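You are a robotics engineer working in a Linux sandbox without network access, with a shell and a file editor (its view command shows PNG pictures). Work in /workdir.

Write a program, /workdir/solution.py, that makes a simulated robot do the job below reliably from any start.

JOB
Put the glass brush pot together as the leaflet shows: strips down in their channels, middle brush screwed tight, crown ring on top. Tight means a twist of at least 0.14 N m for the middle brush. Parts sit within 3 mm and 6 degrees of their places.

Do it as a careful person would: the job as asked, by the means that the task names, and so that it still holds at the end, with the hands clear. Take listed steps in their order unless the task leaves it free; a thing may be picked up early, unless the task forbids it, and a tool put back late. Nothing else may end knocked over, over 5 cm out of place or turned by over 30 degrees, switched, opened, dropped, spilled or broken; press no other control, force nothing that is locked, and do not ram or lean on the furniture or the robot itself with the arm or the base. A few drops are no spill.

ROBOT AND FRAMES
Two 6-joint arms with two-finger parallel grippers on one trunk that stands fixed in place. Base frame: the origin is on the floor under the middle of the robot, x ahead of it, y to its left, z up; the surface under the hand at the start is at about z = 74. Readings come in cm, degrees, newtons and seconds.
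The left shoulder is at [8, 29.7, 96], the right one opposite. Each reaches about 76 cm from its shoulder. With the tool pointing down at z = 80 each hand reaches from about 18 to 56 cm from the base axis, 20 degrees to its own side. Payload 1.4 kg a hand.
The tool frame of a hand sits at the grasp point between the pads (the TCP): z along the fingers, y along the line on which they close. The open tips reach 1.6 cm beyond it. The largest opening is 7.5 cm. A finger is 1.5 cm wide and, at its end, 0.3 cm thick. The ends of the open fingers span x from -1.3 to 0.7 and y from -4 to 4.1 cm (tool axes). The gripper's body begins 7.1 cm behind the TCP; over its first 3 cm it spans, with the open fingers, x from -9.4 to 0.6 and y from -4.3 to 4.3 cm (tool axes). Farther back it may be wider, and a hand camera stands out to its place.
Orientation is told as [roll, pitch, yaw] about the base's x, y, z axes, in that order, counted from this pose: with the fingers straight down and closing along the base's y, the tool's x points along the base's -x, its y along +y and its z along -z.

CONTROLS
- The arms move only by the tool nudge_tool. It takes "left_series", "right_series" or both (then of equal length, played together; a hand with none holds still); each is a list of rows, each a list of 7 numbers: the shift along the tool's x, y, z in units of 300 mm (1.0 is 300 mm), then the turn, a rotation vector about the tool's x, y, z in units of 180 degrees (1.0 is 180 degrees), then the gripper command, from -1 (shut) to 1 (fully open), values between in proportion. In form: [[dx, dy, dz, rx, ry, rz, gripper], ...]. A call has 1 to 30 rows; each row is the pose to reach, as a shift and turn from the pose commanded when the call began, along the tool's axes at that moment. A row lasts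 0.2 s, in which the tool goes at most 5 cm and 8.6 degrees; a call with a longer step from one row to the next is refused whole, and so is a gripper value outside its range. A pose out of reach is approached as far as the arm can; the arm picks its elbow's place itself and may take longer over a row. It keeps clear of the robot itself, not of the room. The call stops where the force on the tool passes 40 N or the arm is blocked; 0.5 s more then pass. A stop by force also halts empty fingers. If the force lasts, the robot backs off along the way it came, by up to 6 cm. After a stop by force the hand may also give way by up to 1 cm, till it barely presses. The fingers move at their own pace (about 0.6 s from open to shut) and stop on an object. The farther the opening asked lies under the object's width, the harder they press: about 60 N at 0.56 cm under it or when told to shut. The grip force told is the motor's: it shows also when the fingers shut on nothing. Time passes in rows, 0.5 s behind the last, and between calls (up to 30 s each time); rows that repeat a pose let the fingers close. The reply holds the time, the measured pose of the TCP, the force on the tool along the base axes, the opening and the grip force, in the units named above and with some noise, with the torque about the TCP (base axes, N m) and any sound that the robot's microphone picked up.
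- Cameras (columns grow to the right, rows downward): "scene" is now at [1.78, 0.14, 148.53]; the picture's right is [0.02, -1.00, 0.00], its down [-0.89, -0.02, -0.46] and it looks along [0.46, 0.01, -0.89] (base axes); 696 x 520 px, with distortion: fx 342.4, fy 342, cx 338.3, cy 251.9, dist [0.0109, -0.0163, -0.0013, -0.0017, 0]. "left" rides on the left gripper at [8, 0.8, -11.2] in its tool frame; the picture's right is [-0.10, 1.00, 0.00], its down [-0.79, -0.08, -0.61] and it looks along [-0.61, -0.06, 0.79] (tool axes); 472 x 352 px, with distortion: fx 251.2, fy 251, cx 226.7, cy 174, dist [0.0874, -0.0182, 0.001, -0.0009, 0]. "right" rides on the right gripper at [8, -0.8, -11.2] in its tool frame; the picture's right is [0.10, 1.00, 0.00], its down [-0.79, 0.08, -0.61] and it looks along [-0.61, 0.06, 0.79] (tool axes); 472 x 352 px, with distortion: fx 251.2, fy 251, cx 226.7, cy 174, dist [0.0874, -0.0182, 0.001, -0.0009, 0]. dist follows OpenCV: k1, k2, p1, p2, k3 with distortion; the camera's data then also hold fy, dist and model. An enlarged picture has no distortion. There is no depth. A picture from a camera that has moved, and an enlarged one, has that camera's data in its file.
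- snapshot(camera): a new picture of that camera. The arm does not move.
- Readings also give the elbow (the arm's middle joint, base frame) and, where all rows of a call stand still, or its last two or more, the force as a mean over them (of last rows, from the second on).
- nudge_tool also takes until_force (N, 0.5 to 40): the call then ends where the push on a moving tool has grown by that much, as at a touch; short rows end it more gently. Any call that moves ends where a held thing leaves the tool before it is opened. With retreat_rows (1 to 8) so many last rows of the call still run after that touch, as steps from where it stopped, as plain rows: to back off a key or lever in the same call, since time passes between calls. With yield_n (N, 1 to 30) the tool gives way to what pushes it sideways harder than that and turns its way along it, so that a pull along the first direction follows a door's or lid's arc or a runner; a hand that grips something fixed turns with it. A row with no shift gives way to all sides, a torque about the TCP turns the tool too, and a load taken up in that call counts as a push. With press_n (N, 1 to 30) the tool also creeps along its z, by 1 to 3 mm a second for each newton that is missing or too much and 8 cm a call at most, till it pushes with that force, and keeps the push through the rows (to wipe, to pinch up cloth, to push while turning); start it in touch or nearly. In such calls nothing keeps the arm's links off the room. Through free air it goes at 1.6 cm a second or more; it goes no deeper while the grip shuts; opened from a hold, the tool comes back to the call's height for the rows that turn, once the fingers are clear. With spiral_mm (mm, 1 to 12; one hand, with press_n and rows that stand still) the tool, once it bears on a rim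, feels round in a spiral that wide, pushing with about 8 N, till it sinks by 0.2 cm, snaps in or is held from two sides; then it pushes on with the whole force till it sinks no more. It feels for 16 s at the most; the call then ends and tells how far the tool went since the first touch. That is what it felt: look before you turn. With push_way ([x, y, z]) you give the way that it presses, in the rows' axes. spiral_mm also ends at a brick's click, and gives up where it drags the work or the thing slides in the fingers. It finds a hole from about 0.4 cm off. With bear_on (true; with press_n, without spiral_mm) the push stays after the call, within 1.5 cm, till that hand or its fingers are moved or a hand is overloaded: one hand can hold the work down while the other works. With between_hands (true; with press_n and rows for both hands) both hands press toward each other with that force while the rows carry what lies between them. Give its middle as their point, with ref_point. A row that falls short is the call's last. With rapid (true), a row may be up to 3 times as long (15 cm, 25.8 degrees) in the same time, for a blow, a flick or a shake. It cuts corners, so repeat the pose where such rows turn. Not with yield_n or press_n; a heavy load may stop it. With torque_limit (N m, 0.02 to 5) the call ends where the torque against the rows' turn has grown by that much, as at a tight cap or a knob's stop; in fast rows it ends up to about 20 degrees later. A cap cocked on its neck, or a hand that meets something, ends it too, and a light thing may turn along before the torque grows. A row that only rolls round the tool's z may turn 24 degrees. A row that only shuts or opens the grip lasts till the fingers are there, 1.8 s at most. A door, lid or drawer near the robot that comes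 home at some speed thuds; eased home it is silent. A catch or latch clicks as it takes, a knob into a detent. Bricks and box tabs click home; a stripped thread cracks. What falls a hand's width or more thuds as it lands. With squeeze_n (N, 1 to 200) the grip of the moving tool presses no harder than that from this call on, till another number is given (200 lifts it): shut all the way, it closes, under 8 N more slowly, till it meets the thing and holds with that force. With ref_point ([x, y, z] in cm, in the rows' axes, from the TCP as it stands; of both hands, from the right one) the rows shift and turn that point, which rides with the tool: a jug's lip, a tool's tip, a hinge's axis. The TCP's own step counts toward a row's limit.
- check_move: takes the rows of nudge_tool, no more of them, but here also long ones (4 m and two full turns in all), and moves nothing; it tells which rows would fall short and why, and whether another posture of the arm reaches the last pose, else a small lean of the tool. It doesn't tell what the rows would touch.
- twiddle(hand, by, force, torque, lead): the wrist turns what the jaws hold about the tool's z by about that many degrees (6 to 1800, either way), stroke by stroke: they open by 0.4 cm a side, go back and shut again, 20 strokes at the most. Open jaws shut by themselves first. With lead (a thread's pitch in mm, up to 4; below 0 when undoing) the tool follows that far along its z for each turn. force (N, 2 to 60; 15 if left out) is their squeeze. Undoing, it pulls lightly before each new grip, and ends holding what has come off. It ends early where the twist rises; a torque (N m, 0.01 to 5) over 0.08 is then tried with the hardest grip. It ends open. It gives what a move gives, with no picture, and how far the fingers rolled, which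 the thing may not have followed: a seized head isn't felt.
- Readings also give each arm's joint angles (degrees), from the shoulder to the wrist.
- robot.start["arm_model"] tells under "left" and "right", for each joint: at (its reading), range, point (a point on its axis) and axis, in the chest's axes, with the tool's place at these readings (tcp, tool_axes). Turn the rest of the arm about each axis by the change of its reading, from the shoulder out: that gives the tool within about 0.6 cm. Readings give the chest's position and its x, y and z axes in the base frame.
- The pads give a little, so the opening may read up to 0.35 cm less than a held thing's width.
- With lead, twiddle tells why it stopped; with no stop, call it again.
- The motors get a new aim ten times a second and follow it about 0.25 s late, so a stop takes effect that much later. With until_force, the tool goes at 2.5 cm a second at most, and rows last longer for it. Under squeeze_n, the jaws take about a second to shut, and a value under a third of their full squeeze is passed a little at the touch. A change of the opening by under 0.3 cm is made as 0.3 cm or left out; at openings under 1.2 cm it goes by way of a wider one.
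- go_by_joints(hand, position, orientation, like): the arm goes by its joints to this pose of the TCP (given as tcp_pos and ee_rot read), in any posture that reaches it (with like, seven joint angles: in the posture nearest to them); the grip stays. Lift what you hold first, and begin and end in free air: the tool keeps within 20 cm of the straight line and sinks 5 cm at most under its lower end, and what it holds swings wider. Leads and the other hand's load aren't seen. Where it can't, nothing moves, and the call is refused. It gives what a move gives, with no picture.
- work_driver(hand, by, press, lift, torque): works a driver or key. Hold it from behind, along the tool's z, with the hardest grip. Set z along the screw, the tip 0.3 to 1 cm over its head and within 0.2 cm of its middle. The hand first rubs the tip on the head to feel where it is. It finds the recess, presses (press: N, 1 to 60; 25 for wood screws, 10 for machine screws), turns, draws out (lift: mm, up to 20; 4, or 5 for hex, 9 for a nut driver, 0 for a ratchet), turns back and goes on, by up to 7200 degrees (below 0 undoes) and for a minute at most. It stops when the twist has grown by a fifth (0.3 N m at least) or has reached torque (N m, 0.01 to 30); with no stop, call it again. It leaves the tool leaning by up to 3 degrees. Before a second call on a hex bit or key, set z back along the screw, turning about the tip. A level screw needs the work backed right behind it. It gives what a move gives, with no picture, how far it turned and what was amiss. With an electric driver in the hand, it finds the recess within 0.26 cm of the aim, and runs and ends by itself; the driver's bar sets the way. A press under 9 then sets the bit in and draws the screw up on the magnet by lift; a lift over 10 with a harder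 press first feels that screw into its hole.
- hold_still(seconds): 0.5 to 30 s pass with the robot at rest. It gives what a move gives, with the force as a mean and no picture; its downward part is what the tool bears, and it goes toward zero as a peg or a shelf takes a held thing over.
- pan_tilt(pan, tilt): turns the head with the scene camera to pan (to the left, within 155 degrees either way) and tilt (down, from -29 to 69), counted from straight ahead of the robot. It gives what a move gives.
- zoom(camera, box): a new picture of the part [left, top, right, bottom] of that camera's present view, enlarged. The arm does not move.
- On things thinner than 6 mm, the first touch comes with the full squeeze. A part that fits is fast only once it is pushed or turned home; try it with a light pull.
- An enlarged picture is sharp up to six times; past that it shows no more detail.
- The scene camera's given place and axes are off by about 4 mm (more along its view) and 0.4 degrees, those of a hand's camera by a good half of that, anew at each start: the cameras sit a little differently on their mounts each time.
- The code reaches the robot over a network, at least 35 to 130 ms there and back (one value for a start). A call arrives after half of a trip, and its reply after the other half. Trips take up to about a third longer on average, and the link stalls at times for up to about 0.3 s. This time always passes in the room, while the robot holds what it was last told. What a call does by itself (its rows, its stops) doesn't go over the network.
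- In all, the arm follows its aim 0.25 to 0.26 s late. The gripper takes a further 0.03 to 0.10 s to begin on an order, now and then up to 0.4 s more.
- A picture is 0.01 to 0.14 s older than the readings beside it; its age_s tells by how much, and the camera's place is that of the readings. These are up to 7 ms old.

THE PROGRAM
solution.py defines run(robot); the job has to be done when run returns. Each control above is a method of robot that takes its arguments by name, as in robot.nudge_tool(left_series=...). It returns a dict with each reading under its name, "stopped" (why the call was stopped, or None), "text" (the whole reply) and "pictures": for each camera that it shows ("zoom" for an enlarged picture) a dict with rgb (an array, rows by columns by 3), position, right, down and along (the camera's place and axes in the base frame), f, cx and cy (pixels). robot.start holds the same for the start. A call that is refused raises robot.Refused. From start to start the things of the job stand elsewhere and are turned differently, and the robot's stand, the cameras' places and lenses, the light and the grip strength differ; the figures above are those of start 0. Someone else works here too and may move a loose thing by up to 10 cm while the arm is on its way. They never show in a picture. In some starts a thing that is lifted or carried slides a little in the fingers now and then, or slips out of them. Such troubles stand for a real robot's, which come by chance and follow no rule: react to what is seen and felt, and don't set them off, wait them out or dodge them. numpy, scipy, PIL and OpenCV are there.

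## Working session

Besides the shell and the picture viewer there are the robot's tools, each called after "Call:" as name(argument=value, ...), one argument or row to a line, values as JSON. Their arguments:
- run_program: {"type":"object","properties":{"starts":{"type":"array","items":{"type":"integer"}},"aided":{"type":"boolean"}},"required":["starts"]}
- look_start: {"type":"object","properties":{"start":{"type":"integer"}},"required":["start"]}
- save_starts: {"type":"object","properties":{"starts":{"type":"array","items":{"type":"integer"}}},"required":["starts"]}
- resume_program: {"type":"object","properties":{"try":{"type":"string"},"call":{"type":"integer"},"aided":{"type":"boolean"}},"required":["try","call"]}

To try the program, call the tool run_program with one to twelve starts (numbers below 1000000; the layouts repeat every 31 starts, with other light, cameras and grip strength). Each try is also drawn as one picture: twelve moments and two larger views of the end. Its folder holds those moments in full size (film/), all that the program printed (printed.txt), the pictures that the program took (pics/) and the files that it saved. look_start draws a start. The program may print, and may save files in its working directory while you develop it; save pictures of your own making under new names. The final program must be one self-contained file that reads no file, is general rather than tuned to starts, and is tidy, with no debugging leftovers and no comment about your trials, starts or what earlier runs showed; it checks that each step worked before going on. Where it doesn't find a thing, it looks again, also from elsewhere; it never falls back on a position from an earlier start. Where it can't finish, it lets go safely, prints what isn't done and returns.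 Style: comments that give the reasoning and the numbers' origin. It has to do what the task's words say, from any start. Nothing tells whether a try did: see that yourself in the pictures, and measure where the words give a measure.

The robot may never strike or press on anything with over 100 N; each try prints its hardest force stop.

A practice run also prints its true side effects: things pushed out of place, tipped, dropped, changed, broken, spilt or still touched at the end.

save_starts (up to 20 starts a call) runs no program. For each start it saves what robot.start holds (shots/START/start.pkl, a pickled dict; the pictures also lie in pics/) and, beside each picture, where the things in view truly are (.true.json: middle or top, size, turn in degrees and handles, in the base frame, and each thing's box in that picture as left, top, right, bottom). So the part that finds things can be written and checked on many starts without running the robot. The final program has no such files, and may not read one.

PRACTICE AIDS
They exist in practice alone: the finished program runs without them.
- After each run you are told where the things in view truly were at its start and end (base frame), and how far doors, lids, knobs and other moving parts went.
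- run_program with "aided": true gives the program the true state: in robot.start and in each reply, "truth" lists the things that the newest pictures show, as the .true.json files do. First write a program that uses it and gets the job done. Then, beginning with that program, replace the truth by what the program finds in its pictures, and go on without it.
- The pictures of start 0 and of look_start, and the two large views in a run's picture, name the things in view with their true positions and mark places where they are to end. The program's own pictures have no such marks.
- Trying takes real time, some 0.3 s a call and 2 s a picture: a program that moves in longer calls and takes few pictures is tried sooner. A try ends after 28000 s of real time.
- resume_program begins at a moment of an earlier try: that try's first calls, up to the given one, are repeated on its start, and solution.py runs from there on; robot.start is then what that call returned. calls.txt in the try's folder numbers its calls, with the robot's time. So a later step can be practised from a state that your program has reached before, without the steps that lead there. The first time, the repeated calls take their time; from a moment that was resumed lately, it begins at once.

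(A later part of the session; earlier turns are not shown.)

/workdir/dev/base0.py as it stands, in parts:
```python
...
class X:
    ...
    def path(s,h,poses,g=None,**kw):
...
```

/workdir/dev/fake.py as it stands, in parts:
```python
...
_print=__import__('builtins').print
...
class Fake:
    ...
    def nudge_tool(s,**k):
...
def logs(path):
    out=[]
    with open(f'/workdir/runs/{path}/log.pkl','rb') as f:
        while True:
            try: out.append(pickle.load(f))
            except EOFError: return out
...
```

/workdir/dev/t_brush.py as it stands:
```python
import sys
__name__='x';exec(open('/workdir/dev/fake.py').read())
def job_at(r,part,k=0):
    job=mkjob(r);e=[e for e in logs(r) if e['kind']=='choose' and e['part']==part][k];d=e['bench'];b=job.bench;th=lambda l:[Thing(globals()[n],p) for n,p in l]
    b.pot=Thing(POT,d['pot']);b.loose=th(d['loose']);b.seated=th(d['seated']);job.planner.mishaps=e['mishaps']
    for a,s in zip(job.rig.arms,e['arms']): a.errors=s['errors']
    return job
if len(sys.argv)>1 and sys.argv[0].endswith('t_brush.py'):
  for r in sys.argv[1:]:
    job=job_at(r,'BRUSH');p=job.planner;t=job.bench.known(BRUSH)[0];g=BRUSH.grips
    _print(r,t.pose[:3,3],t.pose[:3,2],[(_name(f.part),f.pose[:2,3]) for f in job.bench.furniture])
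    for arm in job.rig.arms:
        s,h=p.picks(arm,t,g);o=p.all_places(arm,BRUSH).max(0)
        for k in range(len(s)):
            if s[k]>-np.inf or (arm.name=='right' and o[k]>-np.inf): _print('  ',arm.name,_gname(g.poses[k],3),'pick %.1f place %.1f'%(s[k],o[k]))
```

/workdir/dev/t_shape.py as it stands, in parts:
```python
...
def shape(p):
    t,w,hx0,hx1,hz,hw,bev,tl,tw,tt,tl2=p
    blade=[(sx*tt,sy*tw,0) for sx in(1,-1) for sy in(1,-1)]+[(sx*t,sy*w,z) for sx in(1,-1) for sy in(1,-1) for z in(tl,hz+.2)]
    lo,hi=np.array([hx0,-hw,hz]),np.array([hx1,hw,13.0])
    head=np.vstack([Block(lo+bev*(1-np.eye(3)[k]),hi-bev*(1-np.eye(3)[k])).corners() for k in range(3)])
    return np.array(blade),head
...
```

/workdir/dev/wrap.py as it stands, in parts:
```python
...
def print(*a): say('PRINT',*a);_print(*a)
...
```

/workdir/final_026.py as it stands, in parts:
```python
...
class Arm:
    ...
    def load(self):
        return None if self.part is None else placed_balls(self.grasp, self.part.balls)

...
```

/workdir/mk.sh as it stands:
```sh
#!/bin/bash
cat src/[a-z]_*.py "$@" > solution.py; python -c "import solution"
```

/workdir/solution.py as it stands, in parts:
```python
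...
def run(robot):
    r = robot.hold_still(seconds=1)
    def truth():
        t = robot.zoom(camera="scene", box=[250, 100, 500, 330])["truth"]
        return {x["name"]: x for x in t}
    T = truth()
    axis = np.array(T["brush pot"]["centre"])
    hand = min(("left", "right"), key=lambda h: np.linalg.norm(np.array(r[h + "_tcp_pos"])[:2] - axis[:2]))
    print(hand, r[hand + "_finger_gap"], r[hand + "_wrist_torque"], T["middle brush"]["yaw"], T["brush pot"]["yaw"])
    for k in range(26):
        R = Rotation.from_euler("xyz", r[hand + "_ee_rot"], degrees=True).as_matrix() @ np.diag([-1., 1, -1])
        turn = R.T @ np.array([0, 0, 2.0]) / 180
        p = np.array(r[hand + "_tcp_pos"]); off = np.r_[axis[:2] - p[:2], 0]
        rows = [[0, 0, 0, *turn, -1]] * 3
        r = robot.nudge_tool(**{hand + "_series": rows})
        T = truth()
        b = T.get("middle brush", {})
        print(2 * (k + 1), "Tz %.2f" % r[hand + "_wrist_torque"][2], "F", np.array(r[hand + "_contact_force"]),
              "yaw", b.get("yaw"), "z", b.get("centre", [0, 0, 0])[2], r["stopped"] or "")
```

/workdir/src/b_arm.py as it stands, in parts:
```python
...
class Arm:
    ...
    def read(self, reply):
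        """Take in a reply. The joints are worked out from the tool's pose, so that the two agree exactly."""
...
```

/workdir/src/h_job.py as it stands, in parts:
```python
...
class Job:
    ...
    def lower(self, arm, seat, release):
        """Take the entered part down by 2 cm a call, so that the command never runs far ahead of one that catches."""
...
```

```bash
cd /workdir && python - <<'EOF'
s=open('solution.py').read()
a=s.index('    for k in range(26):')
s=s[:a]+'''    total = 0
    for way, count in ((1, 20), (-1, 36), (1, 30), (-1, 30)):
      print("way", way)
      for k in range(count):
        R = Rotation.from_euler("xyz", r[hand + "_ee_rot"], degrees=True).as_matrix() @ np.diag([-1., 1, -1])
        turn = R.T @ np.array([0, 0, 2.0 * way]) / 180
        r = robot.nudge_tool(**{hand + "_series": [[0, 0, 0, *turn, -1]] * 5})
        total += 2 * way
        b = truth().get("middle brush", {})
        extra = [l for l in r["text"].split("\\n") if "sound" in l.lower() or "crack" in l.lower()]
        print(total, "%.2f" % r[hand + "_wrist_torque"][2], b.get("yaw"), r["stopped"] or "", *extra, end=" | ")
        if way < 0 and r[hand + "_wrist_torque"][2] > 0.52: break
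      print()
'''
open('solution.py','w').write(s)
EOF
python -c "import solution"; cat > /tmp/t6.py <<'EOF'
import sys,glob,os
sys.argv=['x']
exec(open('/workdir/dev/t_brush.py').read())
from collections import defaultdict
D=defaultdict(list)
for d in sorted(glob.glob('/workdir/runs/02[1-5]_start*')):
    r=os.path.basename(d)
    if not os.path.exists(d+'/log.pkl'): continue
    L=logs(r);S=[i for i,e in enumerate(L) if e['kind']=='send' and 'torque_limit' in e['options']]
    if not S: continue
    def yaw(e):
        T={t['name']:t for t in e['truth']}
        return (T['middle brush']['yaw']-T['brush pot']['yaw'])%360 if 'middle brush' in T and 'brush pot' in T else None
    after=next(e for e in L[S[-1]:] if e['kind']=='seats')
    before=[e for e in L[:S[0]] if e['kind']=='seats'][-1]
    sends=[e for e in L if e['kind']=='send'];k=[i for i,e in enumerate(sends) if 'torque_limit' in e['options']]
    a,b=yaw(before),yaw(after)
    D[int(r.split('start')[1])%31].append((r,a,b,None if None in(a,b) else (a-b)%360,len(S),sends[k[-2]]['torque'][2],sends[k[-1]-1]['torque'][2]))
for l in sorted(D):
    for x in D[l]: _print(l,*x)
EOF
./py /tmp/t6.py
```

```text
0 022_start62 190.0 190.0 0.0 10 0.29 -0.08
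0 024_start93 190.0 191.0 359.0 10 0.22 0.03
1 021_start32 355.0 356.0 359.0 10 0.2 0.11
1 022_start63 331.0 330.0 1.0 10 0.2 -0.07
1 023_start94 230.0 231.0 359.0 10 0.19 -0.1
2 022_start64 110.0 110.0 0.0 10 0.24 0.06
2 023_start95 47.0 47.0 0.0 10 0.26 0.02
3 021_start34 77.0 78.0 359.0 10 0.32 -0.05
3 023_start65 0.0 1.0 359.0 10 0.16 -0.12
3 024_start96 2.0 2.0 0.0 10 0.28 -0.12
4 021_start35 270.0 272.0 358.0 10 0.22 -0.03
4 023_start66 252.0 252.0 0.0 10 0.26 0.0
5 021_start36 128.0 128.0 0.0 10 0.22 0.06
5 023_start67 119.0 119.0 0.0 10 0.25 0.0
5 024_start98 115.0 115.0 0.0 10 0.26 0.13
6 022_start68 242.0 244.0 358.0 11 -0.1 -0.04
6 024_start99 6.0 6.0 0.0 10 0.23 -0.01
7 022_start69 338.0 338.0 0.0 10 0.2 -0.17
7 023_start100 243.0 243.0 0.0 10 0.21 -0.08
8 021_start39 259.0 260.0 359.0 10 0.25 -0.03
8 024_start70 208.0 208.0 0.0 10 0.18 -0.16
9 021_start40 301.0 304.0 357.0 10 0.3 0.07
9 023_start71 269.0 270.0 359.0 11 -0.06 0.01
10 022_start72 176.0 177.0 359.0 12 0.03 0.04
10 024_start103 186.0 185.0 1.0 10 0.3 0.0
11 021_start42 350.0 351.0 359.0 10 0.24 0.18
11 024_start104 339.0 339.0 0.0 10 0.28 0.1
12 021_start43 60.0 60.0 0.0 10 0.24 -0.01
12 023_start74 60.0 59.0 1.0 10 0.2 -0.18
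13 021_start44 142.0 142.0 0.0 10 0.29 0.02
13 022_start75 150.0 151.0 359.0 10 0.2 0.0
13 023_start106 163.0 163.0 0.0 10 0.25 0.06
13 024_start137 70.0 71.0 359.0 10 0.29 0.06
14 022_start76 112.0 112.0 0.0 10 0.22 -0.02
14 023_start107 54.0 56.0 358.0 10 0.28 -0.05
15 022_start77 73.0 73.0 0.0 10 0.26 0.05
15 024_start46 21.0 22.0 359.0 10 0.2 0.0
16 022_start78 171.0 171.0 0.0 10 0.24 0.06
16 023_start109 174.0 174.0 0.0 10 0.27 -0.16
17 021_start48 247.0 247.0 0.0 10 0.28 0.15
17 024_start79 240.0 241.0 359.0 10 0.23 0.0
18 023_start111 6.0 6.0 0.0 10 0.18 -0.1
19 022_start81 306.0 307.0 359.0 10 0.24 0.0
19 024_start112 341.0 342.0 359.0 10 0.28 -0.02
20 021_start51 123.0 123.0 0.0 10 0.2 -0.1
20 025_start144 125.0 125.0 0.0 10 0.33 -0.08
20 025_start175 117.0 121.0 356.0 10 0.29 -0.07
20 025_start206 127.0 127.0 0.0 10 0.21 -0.03
20 025_start82 114.0 115.0 359.0 10 0.29 -0.1
```

Call:
resume_program(
  try="026_start24",
  call=499,
  aided=true,
)

```text
start 24: the program ran to its end; ended at 970 s after 220 calls; force stops 0; side effects: pot brush is still touched; picture: runs/028_start24/film.png
truly, at the start (base frame, cm): brush pot middle [43.2, -9.9, 82.1], turned 66.0 degrees; brush strip middle [45.7, 16.0, 75.5], turned 173.0 degrees; brush strip middle [45.9, 35.8, 76.4], turned 7.0 degrees; brush strip middle [50.3, 19.5, 77.3], turned 94.0 degrees; brush strip middle [35.9, 20.8, 75.5], turned 180.0 degrees; brush strip middle [57.6, 16.4, 76.1], turned -170.0 degrees; brush strip middle [31.1, 39.6, 75.1], turned 71.0 degrees; crown ring middle [48.9, -39.5, 75.9], turned -92.0 degrees; middle brush middle [26.7, -31.6, 76.5], turned -169.0 degrees; strip tray middle [45.2, 21.1, 76.2], turned -87.0 degrees; ring tray middle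 [44.9, -37.9, 76.7], turned -92.0 degrees
truly, at the end (base frame, cm): brush pot middle [43.2, -9.9, 82.1], turned 66.0 degrees; brush strip middle [38.6, -13.2, 82.3], turned 126.0 degrees; brush strip middle [38.1, -7.6, 82.3], turned 66.0 degrees; brush strip middle [43.7, -15.5, 82.3], turned -174.0 degrees; brush strip middle [47.8, -6.7, 82.3], turned -54.0 degrees; brush strip middle [48.4, -12.2, 82.3], turned -114.0 degrees; brush strip middle [42.7, -4.4, 82.3], turned 6.0 degrees; crown ring middle [48.9, -39.5, 75.9], turned -92.0 degrees; middle brush middle [43.2, -9.9, 83.5], turned 118.0 degrees; ring tray middle [44.9, -37.9, 76.7], turned -92.0 degrees; brush pot leaflet middle [74.7, -22.7, 87.3], turned -84.0 degrees; strip tray middle [45.2, 21.1, 76.2], turned -87.0 degrees
right 3.1 [-0.05, 0.11, -0.14] 119.0 66.0
way 1
2 -0.22 121.0  | 4 -0.20 123.0  | 6 -0.16 125.0  | 8 -0.21 127.0  | 10 -0.13 129.0  | 12 -0.13 131.0  | 14 -0.17 133.0  | 16 -0.14 135.0  | 18 -0.10 137.0  | 20 -0.10 139.0  | 22 -0.12 141.0  | 24 -0.07 143.0  | 26 -0.07 145.0  | 28 -0.03 147.0  | 30 -0.08 149.0  | 32 -0.07 151.0  | 34 -0.08 153.0  | 36 0.00 155.0  | 38 -0.08 157.0  | 40 -0.06 160.0  | 
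way -1
38 0.00 158.0  | 36 0.04 157.0  | 34 0.00 155.0  | 32 0.06 153.0  | 30 0.00 151.0  | 28 0.02 149.0  | 26 -0.02 147.0  | 24 -0.01 145.0  | 22 0.02 143.0  | 20 0.02 142.0  | 18 0.00 139.0  | 16 0.03 137.0  | 14 0.08 135.0  | 12 0.07 134.0  | 10 0.13 131.0  | 8 0.10 130.0  | 6 0.18 128.0  | 4 0.16 126.0  | 2 0.15 125.0  | 0 0.18 123.0  | -2 0.22 121.0  | -4 0.21 119.0  | -6 0.18 118.0  | -8 0.26 118.0  | -10 0.37 118.0  | -12 0.52 118.0  | -14 0.50 118.0  | -16 0.43 118.0  | -18 0.61 118.0  | 
way 1
-16 0.07 118.0  | -14 -0.13 119.0  | -12 -0.22 120.0  | -10 -0.21 122.0  | -8 -0.22 124.0  | -6 -0.20 125.0  | -4 -0.18 127.0  | -2 -0.16 129.0  | 0 -0.16 131.0  | 2 -0.11 133.0  | 4 -0.12 135.0  | 6 -0.06 137.0  | 8 -0.12 139.0  | 10 -0.03 141.0  | 12 -0.03 143.0  | 14 -0.03 146.0  | 16 0.00 148.0  | 18 0.01 150.0  | 20 0.01 151.0  | 22 -0.04 154.0  | 24 -0.02 155.0  | 26 0.01 157.0  | 28 0.03 160.0  | 30 -0.04 161.0  | 32 -0.04 163.0  | 34 -0.03 165.0  | 36 -0.05 167.0  | 38 -0.03 169.0  | 40 -0.02 171.0  | 42 -0.04 173.0  | 
way -1
40 0.07 172.0  | 38 0.05 170.0  | 36 0.05 168.0  | 34 0.05 166.0  | 32 0.05 165.0  | 30 0.02 162.0  | 28 0.07 161.0  | 26 0.04 158.0  | 24 0.01 156.0  | 22 0.06 154.0  | 20 0.07 152.0  | 18 0.00 150.0  | 16 0.06 147.0  | 14 0.03 146.0  | 12 0.05 144.0  | 10 0.11 142.0  | 8 0.11 141.0  | 6 0.12 138.0  | 4 0.13 137.0  | 2 0.11 134.0  | 0 0.12 132.0  | -2 0.13 131.0  | -4 0.22 128.0  | -6 0.21 126.0  | -8 0.24 124.0  | -10 0.25 123.0  | -12 0.21 121.0  | -14 0.27 119.0  | -16 0.46 118.0  | -18 0.56 118.0  |
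```

```bash
cd /workdir && cp final_026.py solution.py && md5sum solution.py && cat > /tmp/t7.py <<'EOF'
import sys,glob,json,cv2,numpy as np
rows=[]
for s in sys.argv[1:]:
    d=f'/workdir/runs/{s}'
    pics=sorted(glob.glob(d+'/pics/*_zoom.json'),key=lambda f:int(f.split('/')[-1].split('_')[0]))
    nums=[int(f.split('/')[-1].split('_')[0]) for f in pics]
    gap=int(np.argmax(np.diff(nums)))
    out=[]
    for f in (pics[gap-1],pics[gap+2]):
        im=cv2.imread(f[:-4]+'png').astype(np.float32);c=json.load(open(f))
        b,g,r=im.transpose(2,0,1);m=((np.minimum(r,g)-b)/(r+g+b+30)>0.15)&(g>0.6*r)&(r>60)
        n,lab,st,cen=cv2.connectedComponentsWithStats(m.astype(np.uint8));k=1+st[1:,4].argmax();x,y,w,h=st[k,:4]
        m=lab==k;ys,xs=np.nonzero(m)
        crop=cv2.getRectSubPix(im,(int(w*1.3)//2*2,int(w*1.7)//2*2) if not out else out[0][0].shape[1::-1],(float(xs.mean()),float(ys.mean())))
        out.append((crop,w))
    rows.append(np.vstack([cv2.resize(o[0],(156,204),interpolation=cv2.INTER_CUBIC) for o in out]))
cv2.imwrite('/workdir/view/a.png',np.clip(np.hstack(rows),0,255).astype(np.uint8))
EOF
python /tmp/t7.py 026_start{21..30}
```

```text
7bb8c571e5c1490a80047b2993eff248  solution.py
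```

View /workdir/view/a.png

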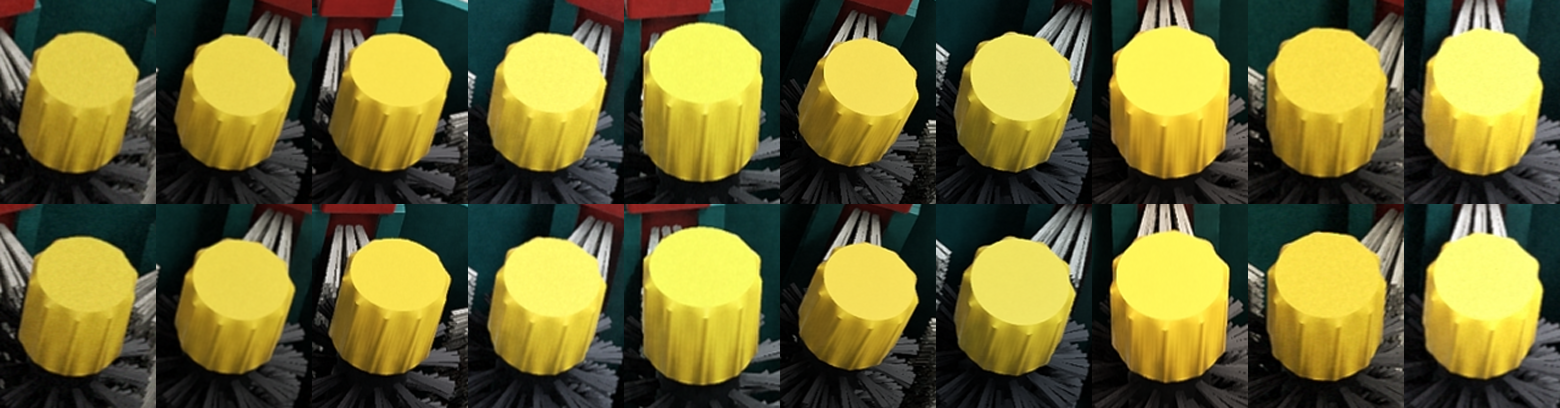

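```bash
cd /workdir && ./mk.sh dev/wrap.py
```

```text
(no output)
```

Call:
run_program(
  starts=[52,53,54,55,56,57,58,59,60,61,41,73],
  aided=true,
)

```text
start 52: the program ran to its end; ended at 849 s after 557 calls; force stops 0; side effects: none; picture: runs/029_start52/film.png
truly, at the start (base frame, cm): brush pot middle [50.0, -13.0, 82.1], turned 106.0 degrees; brush strip middle [56.2, 32.4, 75.1], turned 86.0 degrees; brush strip middle [50.4, 15.7, 75.5], turned -2.0 degrees; brush strip middle [49.9, 27.0, 75.8], turned 87.0 degrees; brush strip middle [39.9, 21.4, 75.5], turned -171.0 degrees; brush strip middle [40.0, 2.9, 76.2], turned -138.0 degrees; brush strip middle [46.5, 11.5, 76.1], turned -169.0 degrees; crown ring middle [49.2, -45.9, 75.9], turned -85.0 degrees; middle brush middle [35.9, -31.3, 76.5], turned -84.0 degrees; ring tray middle [45.1, -44.8, 76.7], turned -85.0 degrees; strip tray middle [47.3, 16.4, 76.2], turned -96.0 degrees
truly, at the end (base frame, cm): brush pot middle [50.0, -13.1, 82.1], turned 106.0 degrees; brush strip middle [44.7, -14.6, 82.3], turned 106.0 degrees; brush strip middle [55.5, -11.5, 82.3], turned -74.0 degrees; brush strip middle [48.6, -18.5, 82.3], turned 166.0 degrees; brush strip middle [51.5, -7.6, 82.3], turned -14.0 degrees; brush strip middle [46.1, -9.1, 82.3], turned 46.0 degrees; brush strip middle [54.1, -16.9, 82.3], turned -134.0 degrees; crown ring middle [50.0, -13.1, 87.7], turned -9.0 degrees; middle brush middle [50.0, -13.1, 83.5], turned 63.0 degrees; ring tray middle [45.1, -44.8, 76.7], turned -85.0 degrees
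Setback: the strip has slid in the fingers.
The brush pot is put together.

start 53: the program ran to its end; ended at 873 s after 565 calls; force stops 0; side effects: none; picture: runs/029_start53/film.png
truly, at the start (base frame, cm): brush pot middle [39.0, -12.0, 82.1], turned 7.0 degrees; brush strip middle [55.8, 16.0, 75.9], turned 137.0 degrees; brush strip middle [41.6, 19.5, 75.5], turned 24.0 degrees; brush strip middle [20.0, 5.4, 75.1], turned 158.0 degrees; brush strip middle [30.1, 13.9, 76.1], turned 170.0 degrees; brush strip middle [58.5, 28.6, 75.3], turned 152.0 degrees; brush strip middle [39.3, 37.1, 75.7], turned -122.0 degrees; crown ring middle [43.3, -48.0, 75.9], turned -5.0 degrees; middle brush middle [33.0, -30.5, 76.5], turned -94.0 degrees; strip tray middle [38.5, 19.0, 76.2], turned -90.0 degrees; ring tray middle [41.2, -45.4, 76.7], turned -94.0 degrees; brush pot leaflet middle [70.4, -19.3, 87.3], turned -86.0 degrees
truly, at the end (base frame, cm): brush pot middle [45.9, -17.7, 82.1], turned 6.0 degrees; brush strip middle [51.0, -20.0, 82.3], turned -114.0 degrees; brush strip middle [41.3, -21.0, 82.3], turned 126.0 degrees; brush strip middle [50.4, -14.5, 82.3], turned -54.0 degrees; brush strip middle [40.8, -15.4, 82.3], turned 66.0 degrees; brush strip middle [46.4, -23.3, 82.3], turned -174.0 degrees; brush strip middle [45.3, -12.2, 82.3], turned 6.0 degrees; crown ring middle [45.8, -17.8, 87.7], turned 164.0 degrees; middle brush middle [45.9, -17.7, 83.5], turned -37.0 degrees; ring tray middle [41.2, -45.4, 76.7], turned -94.0 degrees
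Setback: the pot has been moved.
The brush pot is put together.

start 54: the program ran to its end; ended at 830 s after 567 calls; force stops 0; side effects: none; picture: runs/029_start54/film.png
truly, at the start (base frame, cm): brush pot middle [50.8, -15.9, 82.1], turned -152.0 degrees; brush strip middle [30.4, 6.1, 76.1], turned 34.0 degrees; brush strip middle [43.7, 12.6, 75.5], turned 2.0 degrees; brush strip middle [53.8, 18.8, 77.5], turned -88.0 degrees; brush strip middle [37.3, -3.9, 75.1], turned 16.0 degrees; brush strip middle [36.5, 25.2, 76.3], turned -88.0 degrees; brush strip middle [34.0, 18.9, 75.5], turned -170.0 degrees; crown ring middle [51.2, -43.9, 75.9], turned -90.0 degrees; middle brush middle [26.7, -39.2, 76.5], turned 167.0 degrees; strip tray middle [43.0, 15.1, 76.2], turned -94.0 degrees; ring tray middle [47.2, -42.4, 76.7], turned -90.0 degrees
truly, at the end (base frame, cm): brush pot middle [46.5, -19.4, 82.1], turned -150.0 degrees; brush strip middle [40.9, -19.4, 82.3], turned 90.0 degrees; brush strip middle [52.1, -19.3, 82.3], turned -90.0 degrees; brush strip middle [49.3, -14.6, 82.3], turned -30.0 degrees; brush strip middle [49.3, -24.2, 82.3], turned -150.0 degrees; brush strip middle [43.7, -14.6, 82.3], turned 30.0 degrees; brush strip middle [43.8, -24.3, 82.3], turned 150.0 degrees; crown ring middle [46.4, -19.5, 87.7], turned -106.0 degrees; middle brush middle [46.5, -19.4, 83.5], turned 96.0 degrees; ring tray middle [47.2, -42.4, 76.7], turned -90.0 degrees
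Setback: the pot has been moved.
The brush pot is put together.

start 55: the program ran to its end; ended at 930 s after 582 calls; force stops 0; side effects: none; picture: runs/029_start55/film.png
truly, at the start (base frame, cm): brush pot middle [43.2, -10.0, 82.1], turned 66.0 degrees; brush strip middle [45.7, 16.0, 75.5], turned 173.0 degrees; brush strip middle [45.9, 35.8, 76.4], turned 6.0 degrees; brush strip middle [50.3, 19.5, 77.3], turned 94.0 degrees; brush strip middle [35.9, 20.8, 75.5], turned 180.0 degrees; brush strip middle [57.6, 16.4, 76.1], turned -170.0 degrees; brush strip middle [31.1, 39.5, 75.1], turned 71.0 degrees; crown ring middle [48.9, -39.6, 75.9], turned -92.0 degrees; middle brush middle [26.7, -31.7, 76.5], turned -169.0 degrees; strip tray middle [45.2, 21.1, 76.2], turned -87.0 degrees; ring tray middle [44.9, -38.0, 76.7], turned -92.0 degrees
truly, at the end (base frame, cm): brush pot middle [43.2, -10.0, 82.1], turned 66.0 degrees; brush strip middle [38.7, -13.2, 82.3], turned 126.0 degrees; brush strip middle [38.1, -7.7, 82.3], turned 66.0 degrees; brush strip middle [43.7, -15.6, 82.3], turned -174.0 degrees; brush strip middle [47.8, -6.7, 82.3], turned -54.0 degrees; brush strip middle [48.3, -12.3, 82.3], turned -114.0 degrees; brush strip middle [42.7, -4.4, 82.3], turned 6.0 degrees; crown ring middle [43.3, -10.0, 87.7], turned -121.0 degrees; middle brush middle [43.2, -10.0, 83.5], turned 125.0 degrees; ring tray middle [44.9, -38.0, 76.7], turned -92.0 degrees
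Setback: the strip has slid in the fingers.
The brush pot is put together.

start 56: the program ran to its end; ended at 871 s after 565 calls; force stops 0; side effects: none; picture: runs/029_start56/film.png
truly, at the start (base frame, cm): brush pot middle [57.2, -2.0, 82.1], turned 37.0 degrees; brush strip middle [40.0, 15.6, 75.1], turned -94.0 degrees; brush strip middle [43.9, 41.9, 77.3], turned -1.0 degrees; brush strip middle [46.5, 28.9, 79.0], turned 78.0 degrees; brush strip middle [60.0, 20.0, 75.1], turned -91.0 degrees; brush strip middle [58.2, 27.3, 75.5], turned 94.0 degrees; brush strip middle [41.9, 33.6, 75.5], turned -35.0 degrees; crown ring middle [59.0, -32.6, 75.9], turned -93.0 degrees; middle brush middle [36.3, -21.5, 76.5], turned -19.0 degrees; strip tray middle [51.4, 36.3, 76.2], turned -81.0 degrees; ring tray middle [55.0, -30.9, 76.7], turned -93.0 degrees
truly, at the end (base frame, cm): brush pot middle [57.2, -2.0, 82.1], turned 36.0 degrees; brush strip middle [53.8, 2.5, 82.3], turned 36.0 degrees; brush strip middle [62.8, -1.4, 82.3], turned -84.0 degrees; brush strip middle [51.6, -2.7, 82.3], turned 96.0 degrees; brush strip middle [55.0, -7.2, 82.3], turned 156.0 degrees; brush strip middle [60.5, -6.5, 82.3], turned -144.0 degrees; brush strip middle [59.4, 3.1, 82.3], turned -24.0 degrees; crown ring middle [57.3, -2.1, 87.7], turned -6.0 degrees; middle brush middle [57.2, -2.0, 83.5], turned 107.0 degrees; strip tray middle [52.0, 36.3, 76.2], turned -81.0 degrees
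Setback: the crown ring isn't where the hand should hold it.
The brush pot is put together.

start 57: the program ran to its end; ended at 921 s after 598 calls; force stops 0; side effects: none; picture: runs/029_start57/film.png
truly, at the start (base frame, cm): brush pot middle [37.6, -20.4, 82.1], turned -111.0 degrees; brush strip middle [35.7, 5.0, 76.5], turned 36.0 degrees; brush strip middle [32.4, -2.4, 75.1], turned -93.0 degrees; brush strip middle [61.1, 7.8, 75.7], turned -29.0 degrees; brush strip middle [33.9, 19.8, 75.9], turned 37.0 degrees; brush strip middle [44.7, 18.2, 75.5], turned 158.0 degrees; brush strip middle [51.6, 27.9, 75.1], turned 87.0 degrees; crown ring middle [50.6, -54.9, 75.9], turned -99.0 degrees; middle brush middle [51.6, -34.9, 76.5], turned 91.0 degrees; strip tray middle [43.5, 14.0, 76.2], turned -90.0 degrees; ring tray middle [46.8, -52.8, 76.7], turned -99.0 degrees
truly, at the end (base frame, cm): brush pot middle [37.7, -20.4, 82.1], turned -111.0 degrees; brush strip middle [33.3, -24.0, 82.3], turned 129.0 degrees; brush strip middle [36.7, -14.9, 82.3], turned 9.0 degrees; brush strip middle [32.4, -18.5, 82.3], turned 69.0 degrees; brush strip middle [38.6, -26.0, 82.3], turned -171.0 degrees; brush strip middle [42.9, -22.5, 82.3], turned -111.0 degrees; brush strip middle [42.0, -16.9, 82.3], turned -51.0 degrees; crown ring middle [37.7, -20.4, 87.7], turned -108.0 degrees; middle brush middle [37.7, -20.4, 83.5], turned 130.0 degrees; ring tray middle [46.8, -52.8, 76.7], turned -99.0 degrees
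The brush pot is put together.

start 58: the program ran to its end; ended at 967 s after 621 calls; force stops 0; side effects: none; picture: runs/029_start58/film.png
truly, at the start (base frame, cm): brush pot middle [34.0, -9.9, 82.1], turned 1.0 degrees; brush strip middle [41.8, 10.2, 75.1], turned 70.0 degrees; brush strip middle [47.0, 32.4, 76.4], turned -17.0 degrees; brush strip middle [28.6, 19.1, 76.1], turned 44.0 degrees; brush strip middle [50.2, 14.5, 76.5], turned -78.0 degrees; brush strip middle [34.8, 27.8, 75.5], turned 175.0 degrees; brush strip middle [42.6, 26.0, 75.5], turned -8.0 degrees; crown ring middle [43.3, -39.7, 75.9], turned -93.0 degrees; middle brush middle [45.4, -28.6, 76.9], turned 87.0 degrees; strip tray middle [41.3, 25.4, 76.2], turned -99.0 degrees; ring tray middle [39.4, -38.0, 76.7], turned -93.0 degrees
truly, at the end (base frame, cm): brush pot middle [34.0, -9.9, 82.1], turned 1.0 degrees; brush strip middle [38.9, -12.6, 82.3], turned -119.0 degrees; brush strip middle [29.2, -7.2, 82.3], turned 61.0 degrees; brush strip middle [29.3, -12.8, 82.3], turned 121.0 degrees; brush strip middle [34.1, -15.5, 82.3], turned -179.0 degrees; brush strip middle [38.8, -7.1, 82.3], turned -59.0 degrees; brush strip middle [33.9, -4.3, 82.3], turned 1.0 degrees; crown ring middle [34.0, -9.9, 87.7], turned -14.0 degrees; middle brush middle [34.0, -9.9, 83.5], turned -173.0 degrees; ring tray middle [39.4, -38.0, 76.7], turned -93.0 degrees; strip tray middle [41.3, 25.4, 76.2], turned -99.0 degrees
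Setback: the strip slipped out of the left hand.
Setback: the strip slipped out of the left hand.
Setback: the left arm is held back.
The brush pot is put together.

start 59: the program ran to its end; ended at 878 s after 583 calls; force stops 0; side effects: none; picture: runs/029_start59/film.png
truly, at the start (base frame, cm): brush pot middle [40.7, 0.7, 82.1], turned 31.0 degrees; brush strip middle [42.6, 53.7, 75.1], turned 113.0 degrees; brush strip middle [42.3, 15.2, 75.7], turned -57.0 degrees; brush strip middle [43.0, 21.6, 76.9], turned 64.0 degrees; brush strip middle [27.0, 36.1, 75.1], turned 167.0 degrees; brush strip middle [59.0, 36.3, 76.3], turned 68.0 degrees; brush strip middle [58.3, 28.2, 76.1], turned -166.0 degrees; crown ring middle [51.8, -28.2, 75.9], turned 5.0 degrees; middle brush middle [26.0, -23.4, 76.5], turned 165.0 degrees; strip tray middle [43.5, 34.0, 76.2], turned -90.0 degrees; ring tray middle [47.6, -30.7, 76.7], turned -85.0 degrees
truly, at the end (base frame, cm): brush pot middle [40.7, 0.7, 82.1], turned 31.0 degrees; brush strip middle [38.1, -4.2, 82.3], turned 151.0 degrees; brush strip middle [46.3, 0.9, 82.3], turned -89.0 degrees; brush strip middle [35.1, 0.5, 82.3], turned 91.0 degrees; brush strip middle [43.4, 5.6, 82.3], turned -29.0 degrees; brush strip middle [43.7, -4.1, 82.3], turned -149.0 degrees; brush strip middle [37.8, 5.4, 82.3], turned 31.0 degrees; crown ring middle [40.8, 0.6, 87.7], turned -23.0 degrees; middle brush middle [40.7, 0.7, 83.5], turned 101.0 degrees; strip tray middle [43.5, 34.0, 76.2], turned -90.0 degrees; ring tray middle [47.6, -30.7, 76.7], turned -85.0 degrees
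Setback: the fingers closed to 0.0 cm on something 2.4 cm wide.
Setback: the crown ring isn't where the hand should hold it.
The brush pot is put together.

start 60: the program ran to its end; ended at 901 s after 563 calls; force stops 0; side effects: none; picture: runs/029_start60/film.png
truly, at the start (base frame, cm): brush pot middle [43.4, -2.6, 82.1], turned 7.0 degrees; brush strip middle [26.9, 26.4, 76.3], turned 167.0 degrees; brush strip middle [48.4, 24.9, 76.1], turned 27.0 degrees; brush strip middle [24.7, 29.3, 75.5], turned -26.0 degrees; brush strip middle [61.2, 19.3, 76.0], turned 107.0 degrees; brush strip middle [56.2, 24.1, 75.9], turned -166.0 degrees; brush strip middle [43.6, 48.6, 75.7], turned 154.0 degrees; crown ring middle [33.0, -36.6, 75.9], turned -80.0 degrees; middle brush middle [54.8, -20.8, 76.5], turned 179.0 degrees; ring tray middle [38.4, -33.2, 76.7], turned -90.0 degrees; strip tray middle [36.2, 25.3, 76.2], turned -75.0 degrees
truly, at the end (base frame, cm): brush pot middle [43.4, -2.6, 82.1], turned 7.0 degrees; brush strip middle [39.0, -6.0, 82.3], turned 127.0 degrees; brush strip middle [42.7, 3.0, 82.3], turned 7.0 degrees; brush strip middle [48.6, -4.8, 82.3], turned -113.0 degrees; brush strip middle [47.9, 0.8, 82.3], turned -53.0 degrees; brush strip middle [38.2, -0.4, 82.3], turned 67.0 degrees; brush strip middle [44.0, -8.1, 82.3], turned -173.0 degrees; crown ring middle [43.5, -2.6, 87.7], turned -73.0 degrees; middle brush middle [43.4, -2.6, 83.5], turned -162.0 degrees; ring tray middle [38.4, -33.2, 76.7], turned -90.0 degrees; strip tray middle [36.1, 25.3, 76.2], turned -75.0 degrees
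The brush pot is put together.

start 61: the program ran to its end; ended at 1044 s after 641 calls; force stops 0; side effects: none; picture: runs/029_start61/film.png
truly, at the start (base frame, cm): brush pot middle [40.2, -5.7, 82.1], turned 85.0 degrees; brush strip middle [62.3, 21.0, 75.7], turned -14.0 degrees; brush strip middle [47.0, 37.7, 75.6], turned -103.0 degrees; brush strip middle [41.9, 11.2, 75.1], turned -99.0 degrees; brush strip middle [52.4, 20.1, 76.1], turned -116.0 degrees; brush strip middle [35.1, 27.0, 75.9], turned -59.0 degrees; brush strip middle [26.9, 15.2, 75.1], turned 5.0 degrees; crown ring middle [39.8, -44.8, 75.9], turned 88.0 degrees; middle brush middle [42.5, -22.8, 76.5], turned -92.0 degrees; strip tray middle [45.7, 24.7, 76.2], turned -101.0 degrees
truly, at the end (base frame, cm): brush pot middle [40.2, -5.7, 82.1], turned 85.0 degrees; brush strip middle [42.5, -10.8, 82.3], turned -155.0 degrees; brush strip middle [37.0, -10.3, 82.3], turned 145.0 degrees; brush strip middle [43.4, -1.1, 82.3], turned -35.0 degrees; brush strip middle [37.8, -0.6, 82.3], turned 25.0 degrees; brush strip middle [34.6, -5.2, 82.3], turned 85.0 degrees; brush strip middle [45.7, -6.1, 82.3], turned -95.0 degrees; crown ring middle [40.3, -5.7, 87.7], turned -21.0 degrees; middle brush middle [40.2, -5.7, 83.5], turned -25.0 degrees; ring tray middle [43.5, -43.1, 76.7], turned -95.0 degrees
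Setback: the strip has been moved.
Setback: the fingers closed to 3.5 cm on something 2.4 cm wide.
Setback: the fingers closed to 3.4 cm on something 2.4 cm wide.
Setback: the strip isn't where it was.
The brush pot is put together.

start 41: the program ran to its end; ended at 885 s after 587 calls; force stops 0; side effects: none; picture: runs/029_start41/film.png
truly, at the start (base frame, cm): brush pot middle [45.7, -13.3, 82.1], turned -7.0 degrees; brush strip middle [57.6, 21.8, 75.1], turned -4.0 degrees; brush strip middle [50.2, 3.9, 75.1], turned 82.0 degrees; brush strip middle [41.9, 21.3, 75.5], turned 152.0 degrees; brush strip middle [38.6, 38.3, 75.7], turned 113.0 degrees; brush strip middle [39.2, 4.8, 75.7], turned 29.0 degrees; brush strip middle [30.7, 21.0, 75.5], turned -14.0 degrees; crown ring middle [46.5, -45.1, 75.9], turned 101.0 degrees; middle brush middle [25.8, -33.5, 76.5], turned 179.0 degrees; strip tray middle [41.5, 23.2, 76.2], turned -95.0 degrees; ring tray middle [46.3, -43.1, 76.7], turned -90.0 degrees
truly, at the end (base frame, cm): brush pot middle [45.7, -13.4, 82.1], turned -7.0 degrees; brush strip middle [40.5, -15.5, 82.3], turned 113.0 degrees; brush strip middle [50.2, -16.7, 82.3], turned -127.0 degrees; brush strip middle [50.8, -11.1, 82.3], turned -67.0 degrees; brush strip middle [45.0, -18.9, 82.3], turned 173.0 degrees; brush strip middle [41.2, -10.0, 82.3], turned 53.0 degrees; brush strip middle [46.4, -7.8, 82.3], turned -7.0 degrees; crown ring middle [45.7, -13.4, 87.7], turned -126.0 degrees; middle brush middle [45.7, -13.4, 83.5], turned 118.0 degrees; ring tray middle [46.3, -43.1, 76.7], turned -90.0 degrees; strip tray middle [41.5, 23.2, 76.2], turned -95.0 degrees
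The brush pot is put together.

start 73: the program ran to its end; ended at 896 s after 593 calls; force stops 0; side effects: none; picture: runs/029_start73/film.png
truly, at the start (base frame, cm): brush pot middle [52.0, -6.1, 82.1], turned -4.0 degrees; brush strip middle [53.5, 9.8, 75.1], turned -99.0 degrees; brush strip middle [32.9, 23.8, 75.9], turned 171.0 degrees; brush strip middle [56.1, 24.4, 76.1], turned 0.0 degrees; brush strip middle [53.4, 24.3, 75.5], turned -5.0 degrees; brush strip middle [25.7, 7.6, 75.1], turned -150.0 degrees; brush strip middle [33.5, 43.9, 75.1], turned 173.0 degrees; crown ring middle [41.9, -42.3, 75.9], turned 143.0 degrees; middle brush middle [40.5, -24.2, 76.5], turned -88.0 degrees; strip tray middle [43.5, 24.0, 76.2], turned -90.0 degrees; ring tray middle [43.5, -39.0, 76.7], turned -90.0 degrees
truly, at the end (base frame, cm): brush pot middle [52.0, -6.1, 82.1], turned -4.0 degrees; brush strip middle [47.4, -3.0, 82.3], turned 56.0 degrees; brush strip middle [57.0, -3.6, 82.3], turned -64.0 degrees; brush strip middle [56.7, -9.2, 82.3], turned -124.0 degrees; brush strip middle [52.4, -0.6, 82.3], turned -4.0 degrees; brush strip middle [47.0, -8.6, 82.3], turned 116.0 degrees; brush strip middle [51.6, -11.7, 82.3], turned 176.0 degrees; crown ring middle [52.1, -6.2, 87.7], turned -155.0 degrees; middle brush middle [52.0, -6.1, 83.5], turned -17.0 degrees; ring tray middle [43.5, -39.0, 76.7], turned -90.0 degrees
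Setback: the strip has slid in the fingers.
Setback: the crown ring isn't where the hand should hold it.
The brush pot is put together.
```

```bash
cd /workdir && for s in 56 59 73; do echo == $s; sed -n '/TAKE.*RING/,$p' runs/029_start$s/trace.txt | cut -c1-190 | grep -v "step\|  reach" | head -24; done
```

```text
== 56
[513 t791 r1713 c176] TAKE  right RING [ 58.64 -33.12  76.24] w2.9 z-0.9 lean30 open 5.30 q [  4.  46.   0. -79.   4.   6.]
[515 t799 r1722 c177]   recog RING [ 0.06  0.09 -0.2 ] [-0.1  0.4 -0. ] share 0.96 [187.] like 64.07 sd [0.01 0.02 0.02]
[521 t806 r1730 c177]   gap 2.78
[522 t808 r1733 c177] LINE UP right [56.92 -2.41 89.25] q [ 31.  46. -34. -40.  18.  32.]
[526 t815 r1745 c178]   pot now [ 0.02  0.01 -0.  ] [-0.  -0.  -0.4] share 0.29 tried 142.00
[528 t820 r1760 c182]   POT NOT SEEN left
[530 t820 r1767 c182]   recog RING [-0.27  0.31  0.2 ] [ 3.5  1.9 -3.1] share 0.40 [95. 13.] like 26.30 sd [0.02 0.02 0.02]
[530 t820 r1767 c183]   recog RING [-0.24  0.25  0.24] [3.3 1.1 4.5] share 0.28 [72.  5.] like 26.69 sd [0.03 0.02 0.02]
[530 t820 r1767 c183] PRINT Setback: the crown ring isn't where the hand should hold it.
[536 t834 r1792 c183]   pot now [0.01 0.01 0.  ] [-0. -0. -0.] share 0.73 tried 259.00
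[537 t834 r1794 c184] SEATS crown ring [0] 0.15/36/0.87
[537 t834 r1795 c184] LINE UP right [56.92 -2.41 89.25] q [ 26.  52. -47. -19.  30.  68.]
[540 t841 r1809 c185]   pot now [0. 0. 0.] [-0.  0. -0.] share 0.42 tried 146.00
[542 t846 r1827 c189]   POT NOT SEEN left
[544 t846 r1835 c190]   recog RING [0.17 0.25 0.07] [ 3.6  0.4 -0.7] share 0.77 [170.  83.] like 21.12 sd [0.01 0.01 0.01]
[544 t846 r1835 c190]   held off seat [0.14 0.47 2.13] [ 3.8  0.8 -0.9] vs truth [-0.05  0.01  0.03]
[550 t853 r1848 c191]   recog RING [-0.05 -0.08 -0.05] [-0.1 -0.   0.3] share 0.75 [175.  79.] like 26.17 sd [0.01 0.01 0.01]
[550 t853 r1848 c191]   held off seat [-0.04 -0.06  0.48] [-0.1 -0.1  0.5] vs truth [-0.07  0.07 -0.02]
[551 t853 r1851 c191]   pot now [0.01 0.02 0.  ] [ 0.  -0.   0.2] share 0.32 tried 133.00
[558 t860 r1864 c191]   recog RING [ 0.02 -0.02 -0.06] [-0.   0.   0.1] share 0.70 [136.  37.] like 34.58 sd [0.01 0.02 0.02]
[558 t860 r1864 c191]   held off seat [ 0.1   0.09 -2.58] [ 0.1 -0.5 -0. ] vs truth [-0.11 -0.01  0.02]
[558 t860 r1864 c191]   ENTERED
[559 t861 r1868 c191]   lowered to [0.03 0.08 0.1 ] for 0.00 F [-1.6 -0.8 -0.9]
[561 t864 r1872 c191]   released at 0.00
== 59
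[529 t788 r1706 c183] TAKE  right RING [ 52.04 -28.29  75.99] w2.9 z-0.9 lean30 open 5.30 q [  6.  33.  26. -86.  14.  23.]
[531 t798 r1716 c184]   recog RING [ 0.   -0.02  0.02] [-0.1  0.1 -0. ] share 0.87 [167.] like 48.26 sd [0.02 0.02 0.02]
[535 t803 r1724 c184]   gap 2.77
[536 t805 r1728 c184] LINE UP right [40.97  0.81 89.25] q [ 47.  18.   9. -57.  12.  18.]
[540 t810 r1742 c184]   pot now [ 0.   -0.01 -0.  ] [-0. -0. -0.] share 0.58 tried 115.00
[542 t815 r1756 c188]   POT NOT SEEN left
[544 t815 r1763 c189]   recog RING [-0.22 -0.07  0.02] [0.1 0.6 0.2] share 0.64 [167.   2.] like 30.38 sd [0.02 0.02 0.02]
[544 t815 r1763 c189]   held off seat [-0.25  0.07  2.28] [0.3 0.6 0. ] vs truth [0.22 0.14 0.08]
[548 t830 r1793 c197]   POT NOT SEEN left
[550 t830 r1799 c198]   recog RING [-0.11  0.11 -0.08] [0.1 1.1 0. ] share 0.35 [ 31.   6. 101.] like 25.10 sd [0.02 0.02 0.02]
[550 t830 r1800 c199]   recog RING [-0.17  0.11 -0.1 ] [0.1 0.9 2. ] share 0.33 [ 13.   7. 111.] like 25.06 sd [0.02 0.02 0.02]
[550 t830 r1800 c199] PRINT Setback: the crown ring isn't where the hand should hold it.
[556 t843 r1818 c199]   pot now [-0.   -0.01 -0.  ] [-0.  0.  0.] share 0.79 tried 247.00
[557 t843 r1820 c200] SEATS crown ring [0] 0.17/42/0.86
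[557 t843 r1820 c200] LINE UP right [40.97  0.81 89.25] q [ 52.  36. -18. -43. -19. -41.]
[560 t848 r1830 c200]   pot now [ 0.02 -0.03 -0.  ] [ 0.   0.  -0.3] share 0.48 tried 95.00
[562 t855 r1845 c205]   POT NOT SEEN left
[564 t855 r1850 c206]   recog RING [-0.02  0.18 -0.31] [-1.3 -0.5 -0.6] share 0.72 [109.  61.] like 44.66 sd [0.01 0.01 0.02]
[564 t855 r1850 c206]   held off seat [0.07 0.04 1.73] [-1.6 -0.4 -0.4] vs truth [-0.01  0.08 -0.07]
[568 t860 r1858 c207]   recog RING [-0.   -0.   -0.03] [-0.2  0.1  0. ] share 0.78 [111.  68.] like 40.40 sd [0.01 0.01 0.02]
[568 t860 r1858 c207]   held off seat [0.06 0.05 0.41] [-0.3  0.2  0.2] vs truth [-0.05  0.05 -0.09]
[569 t860 r1862 c207]   pot now [ 0.02 -0.03  0.  ] [ 0. -0.  0.] share 0.19 tried 62.00
[575 t865 r1874 c209]   recog RING [ 0.04 -0.01 -0.02] [ 0. -0.  0.] share 0.83 [79. 35.] like 41.78 sd [0.02 0.01 0.02]
[575 t865 r1874 c209]   held off seat [-0.12  0.01 -2.18] [ 0.1  0.  -0.1] vs truth [ 0.01  0.08 -0.18]
== 73
[537 t816 r1810 c194] TAKE  right RING [ 41.59 -42.77  76.07] w2.9 z-0.9 lean20 open 5.30 q [-17.  25.  35. -61. -19. -91.]
[539 t824 r1819 c195]   recog RING [-0.1   0.12  0.01] [ 0.4  0.6 -0. ] share 0.94 [191.] like 51.51 sd [0.02 0.01 0.02]
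[543 t829 r1825 c195]   gap 2.74
[544 t830 r1829 c195] LINE UP right [51.75 -6.36 89.25] q [ 21.  39. -25. -35.  -7. -25.]
[548 t838 r1847 c196]   pot now [ 0.   -0.02  0.  ] [-0.  -0.   0.1] share 0.42 tried 188.00
[550 t843 r1856 c198]   POT NOT SEEN left
[552 t843 r1861 c199]   recog RING [ 0.04 -0.12  0.09] [-0.8 -0.5  0.3] share 0.71 [147.  77.] like 7.00 sd [0.02 0.02 0.02]
[552 t843 r1861 c199]   held off seat [0.15 0.26 1.51] [-0.6 -1.5  0.1] vs truth [-0.01 -0.01  0.01]
[555 t846 r1867 c200]   recog RING [ 0.03 -0.03 -0.01] [-0.1 -0.1  0.2] share 0.66 [130.  77.] like 11.19 sd [0.02 0.02 0.02]
[555 t846 r1867 c200]   held off seat [ 0.13 -0.05  0.69] [-0.1  0.   0.3] vs truth [-0.03  0.07 -0.01]
[556 t846 r1869 c200]   pot now [ 0.   -0.01 -0.  ] [ 0.   0.  -0.1] share 0.23 tried 133.00
[564 t852 r1881 c201]   recog RING [0.2  0.04 0.87] [6.8 5.2 0.3] share 0.26 [37. 26.] like 31.59 sd [0.03 0.04 0.05]
[564 t852 r1882 c202]   recog RING [ 0.27 -0.04  0.85] [6.9 3.1 0.3] share 0.29 [36. 36.] like 34.02 sd [0.03 0.03 0.05]
[564 t852 r1882 c202] PRINT Setback: the crown ring isn't where the hand should hold it.
[569 t863 r1899 c202]   pot now [-0.01 -0.01  0.  ] [ 0.  0. -0.] share 0.67 tried 264.00
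[570 t863 r1901 c203] SEATS crown ring [0] 0.14/27/0.17
[570 t863 r1901 c203] LINE UP right [51.75 -6.36 89.25] q [ 27.  37. -22. -24. -18. -71.]
[573 t868 r1911 c204]   pot now [-0.01 -0.03 -0.  ] [0. 0. 0.] share 0.51 tried 152.00
[575 t878 r1935 c212]   POT NOT SEEN left
[577 t878 r1940 c213]   recog RING [0.07 0.03 0.06] [0.3 0.3 0.1] share 0.65 [143.  84.] like 18.77 sd [0.02 0.01 0.02]
[577 t878 r1940 c213]   held off seat [0.29 0.13 2.31] [0.2 0.2 0.7] vs truth [-0.09  0.08  0.01]
[580 t882 r1948 c213]   recog RING [ 0.04 -0.05 -0.15] [-0.  -0.4  0.2] share 0.55 [145.  43.] like 20.45 sd [0.02 0.01 0.02]
[580 t882 r1948 c213]   held off seat [-0.02 -0.05  0.29] [ 0.1 -0.5 -0. ] vs truth [-0.09  0.04 -0.01]
[581 t882 r1950 c213]   pot now [ 0.   -0.05 -0.  ] [ 0.  0. -0.] share 0.26 tried 105.00
```

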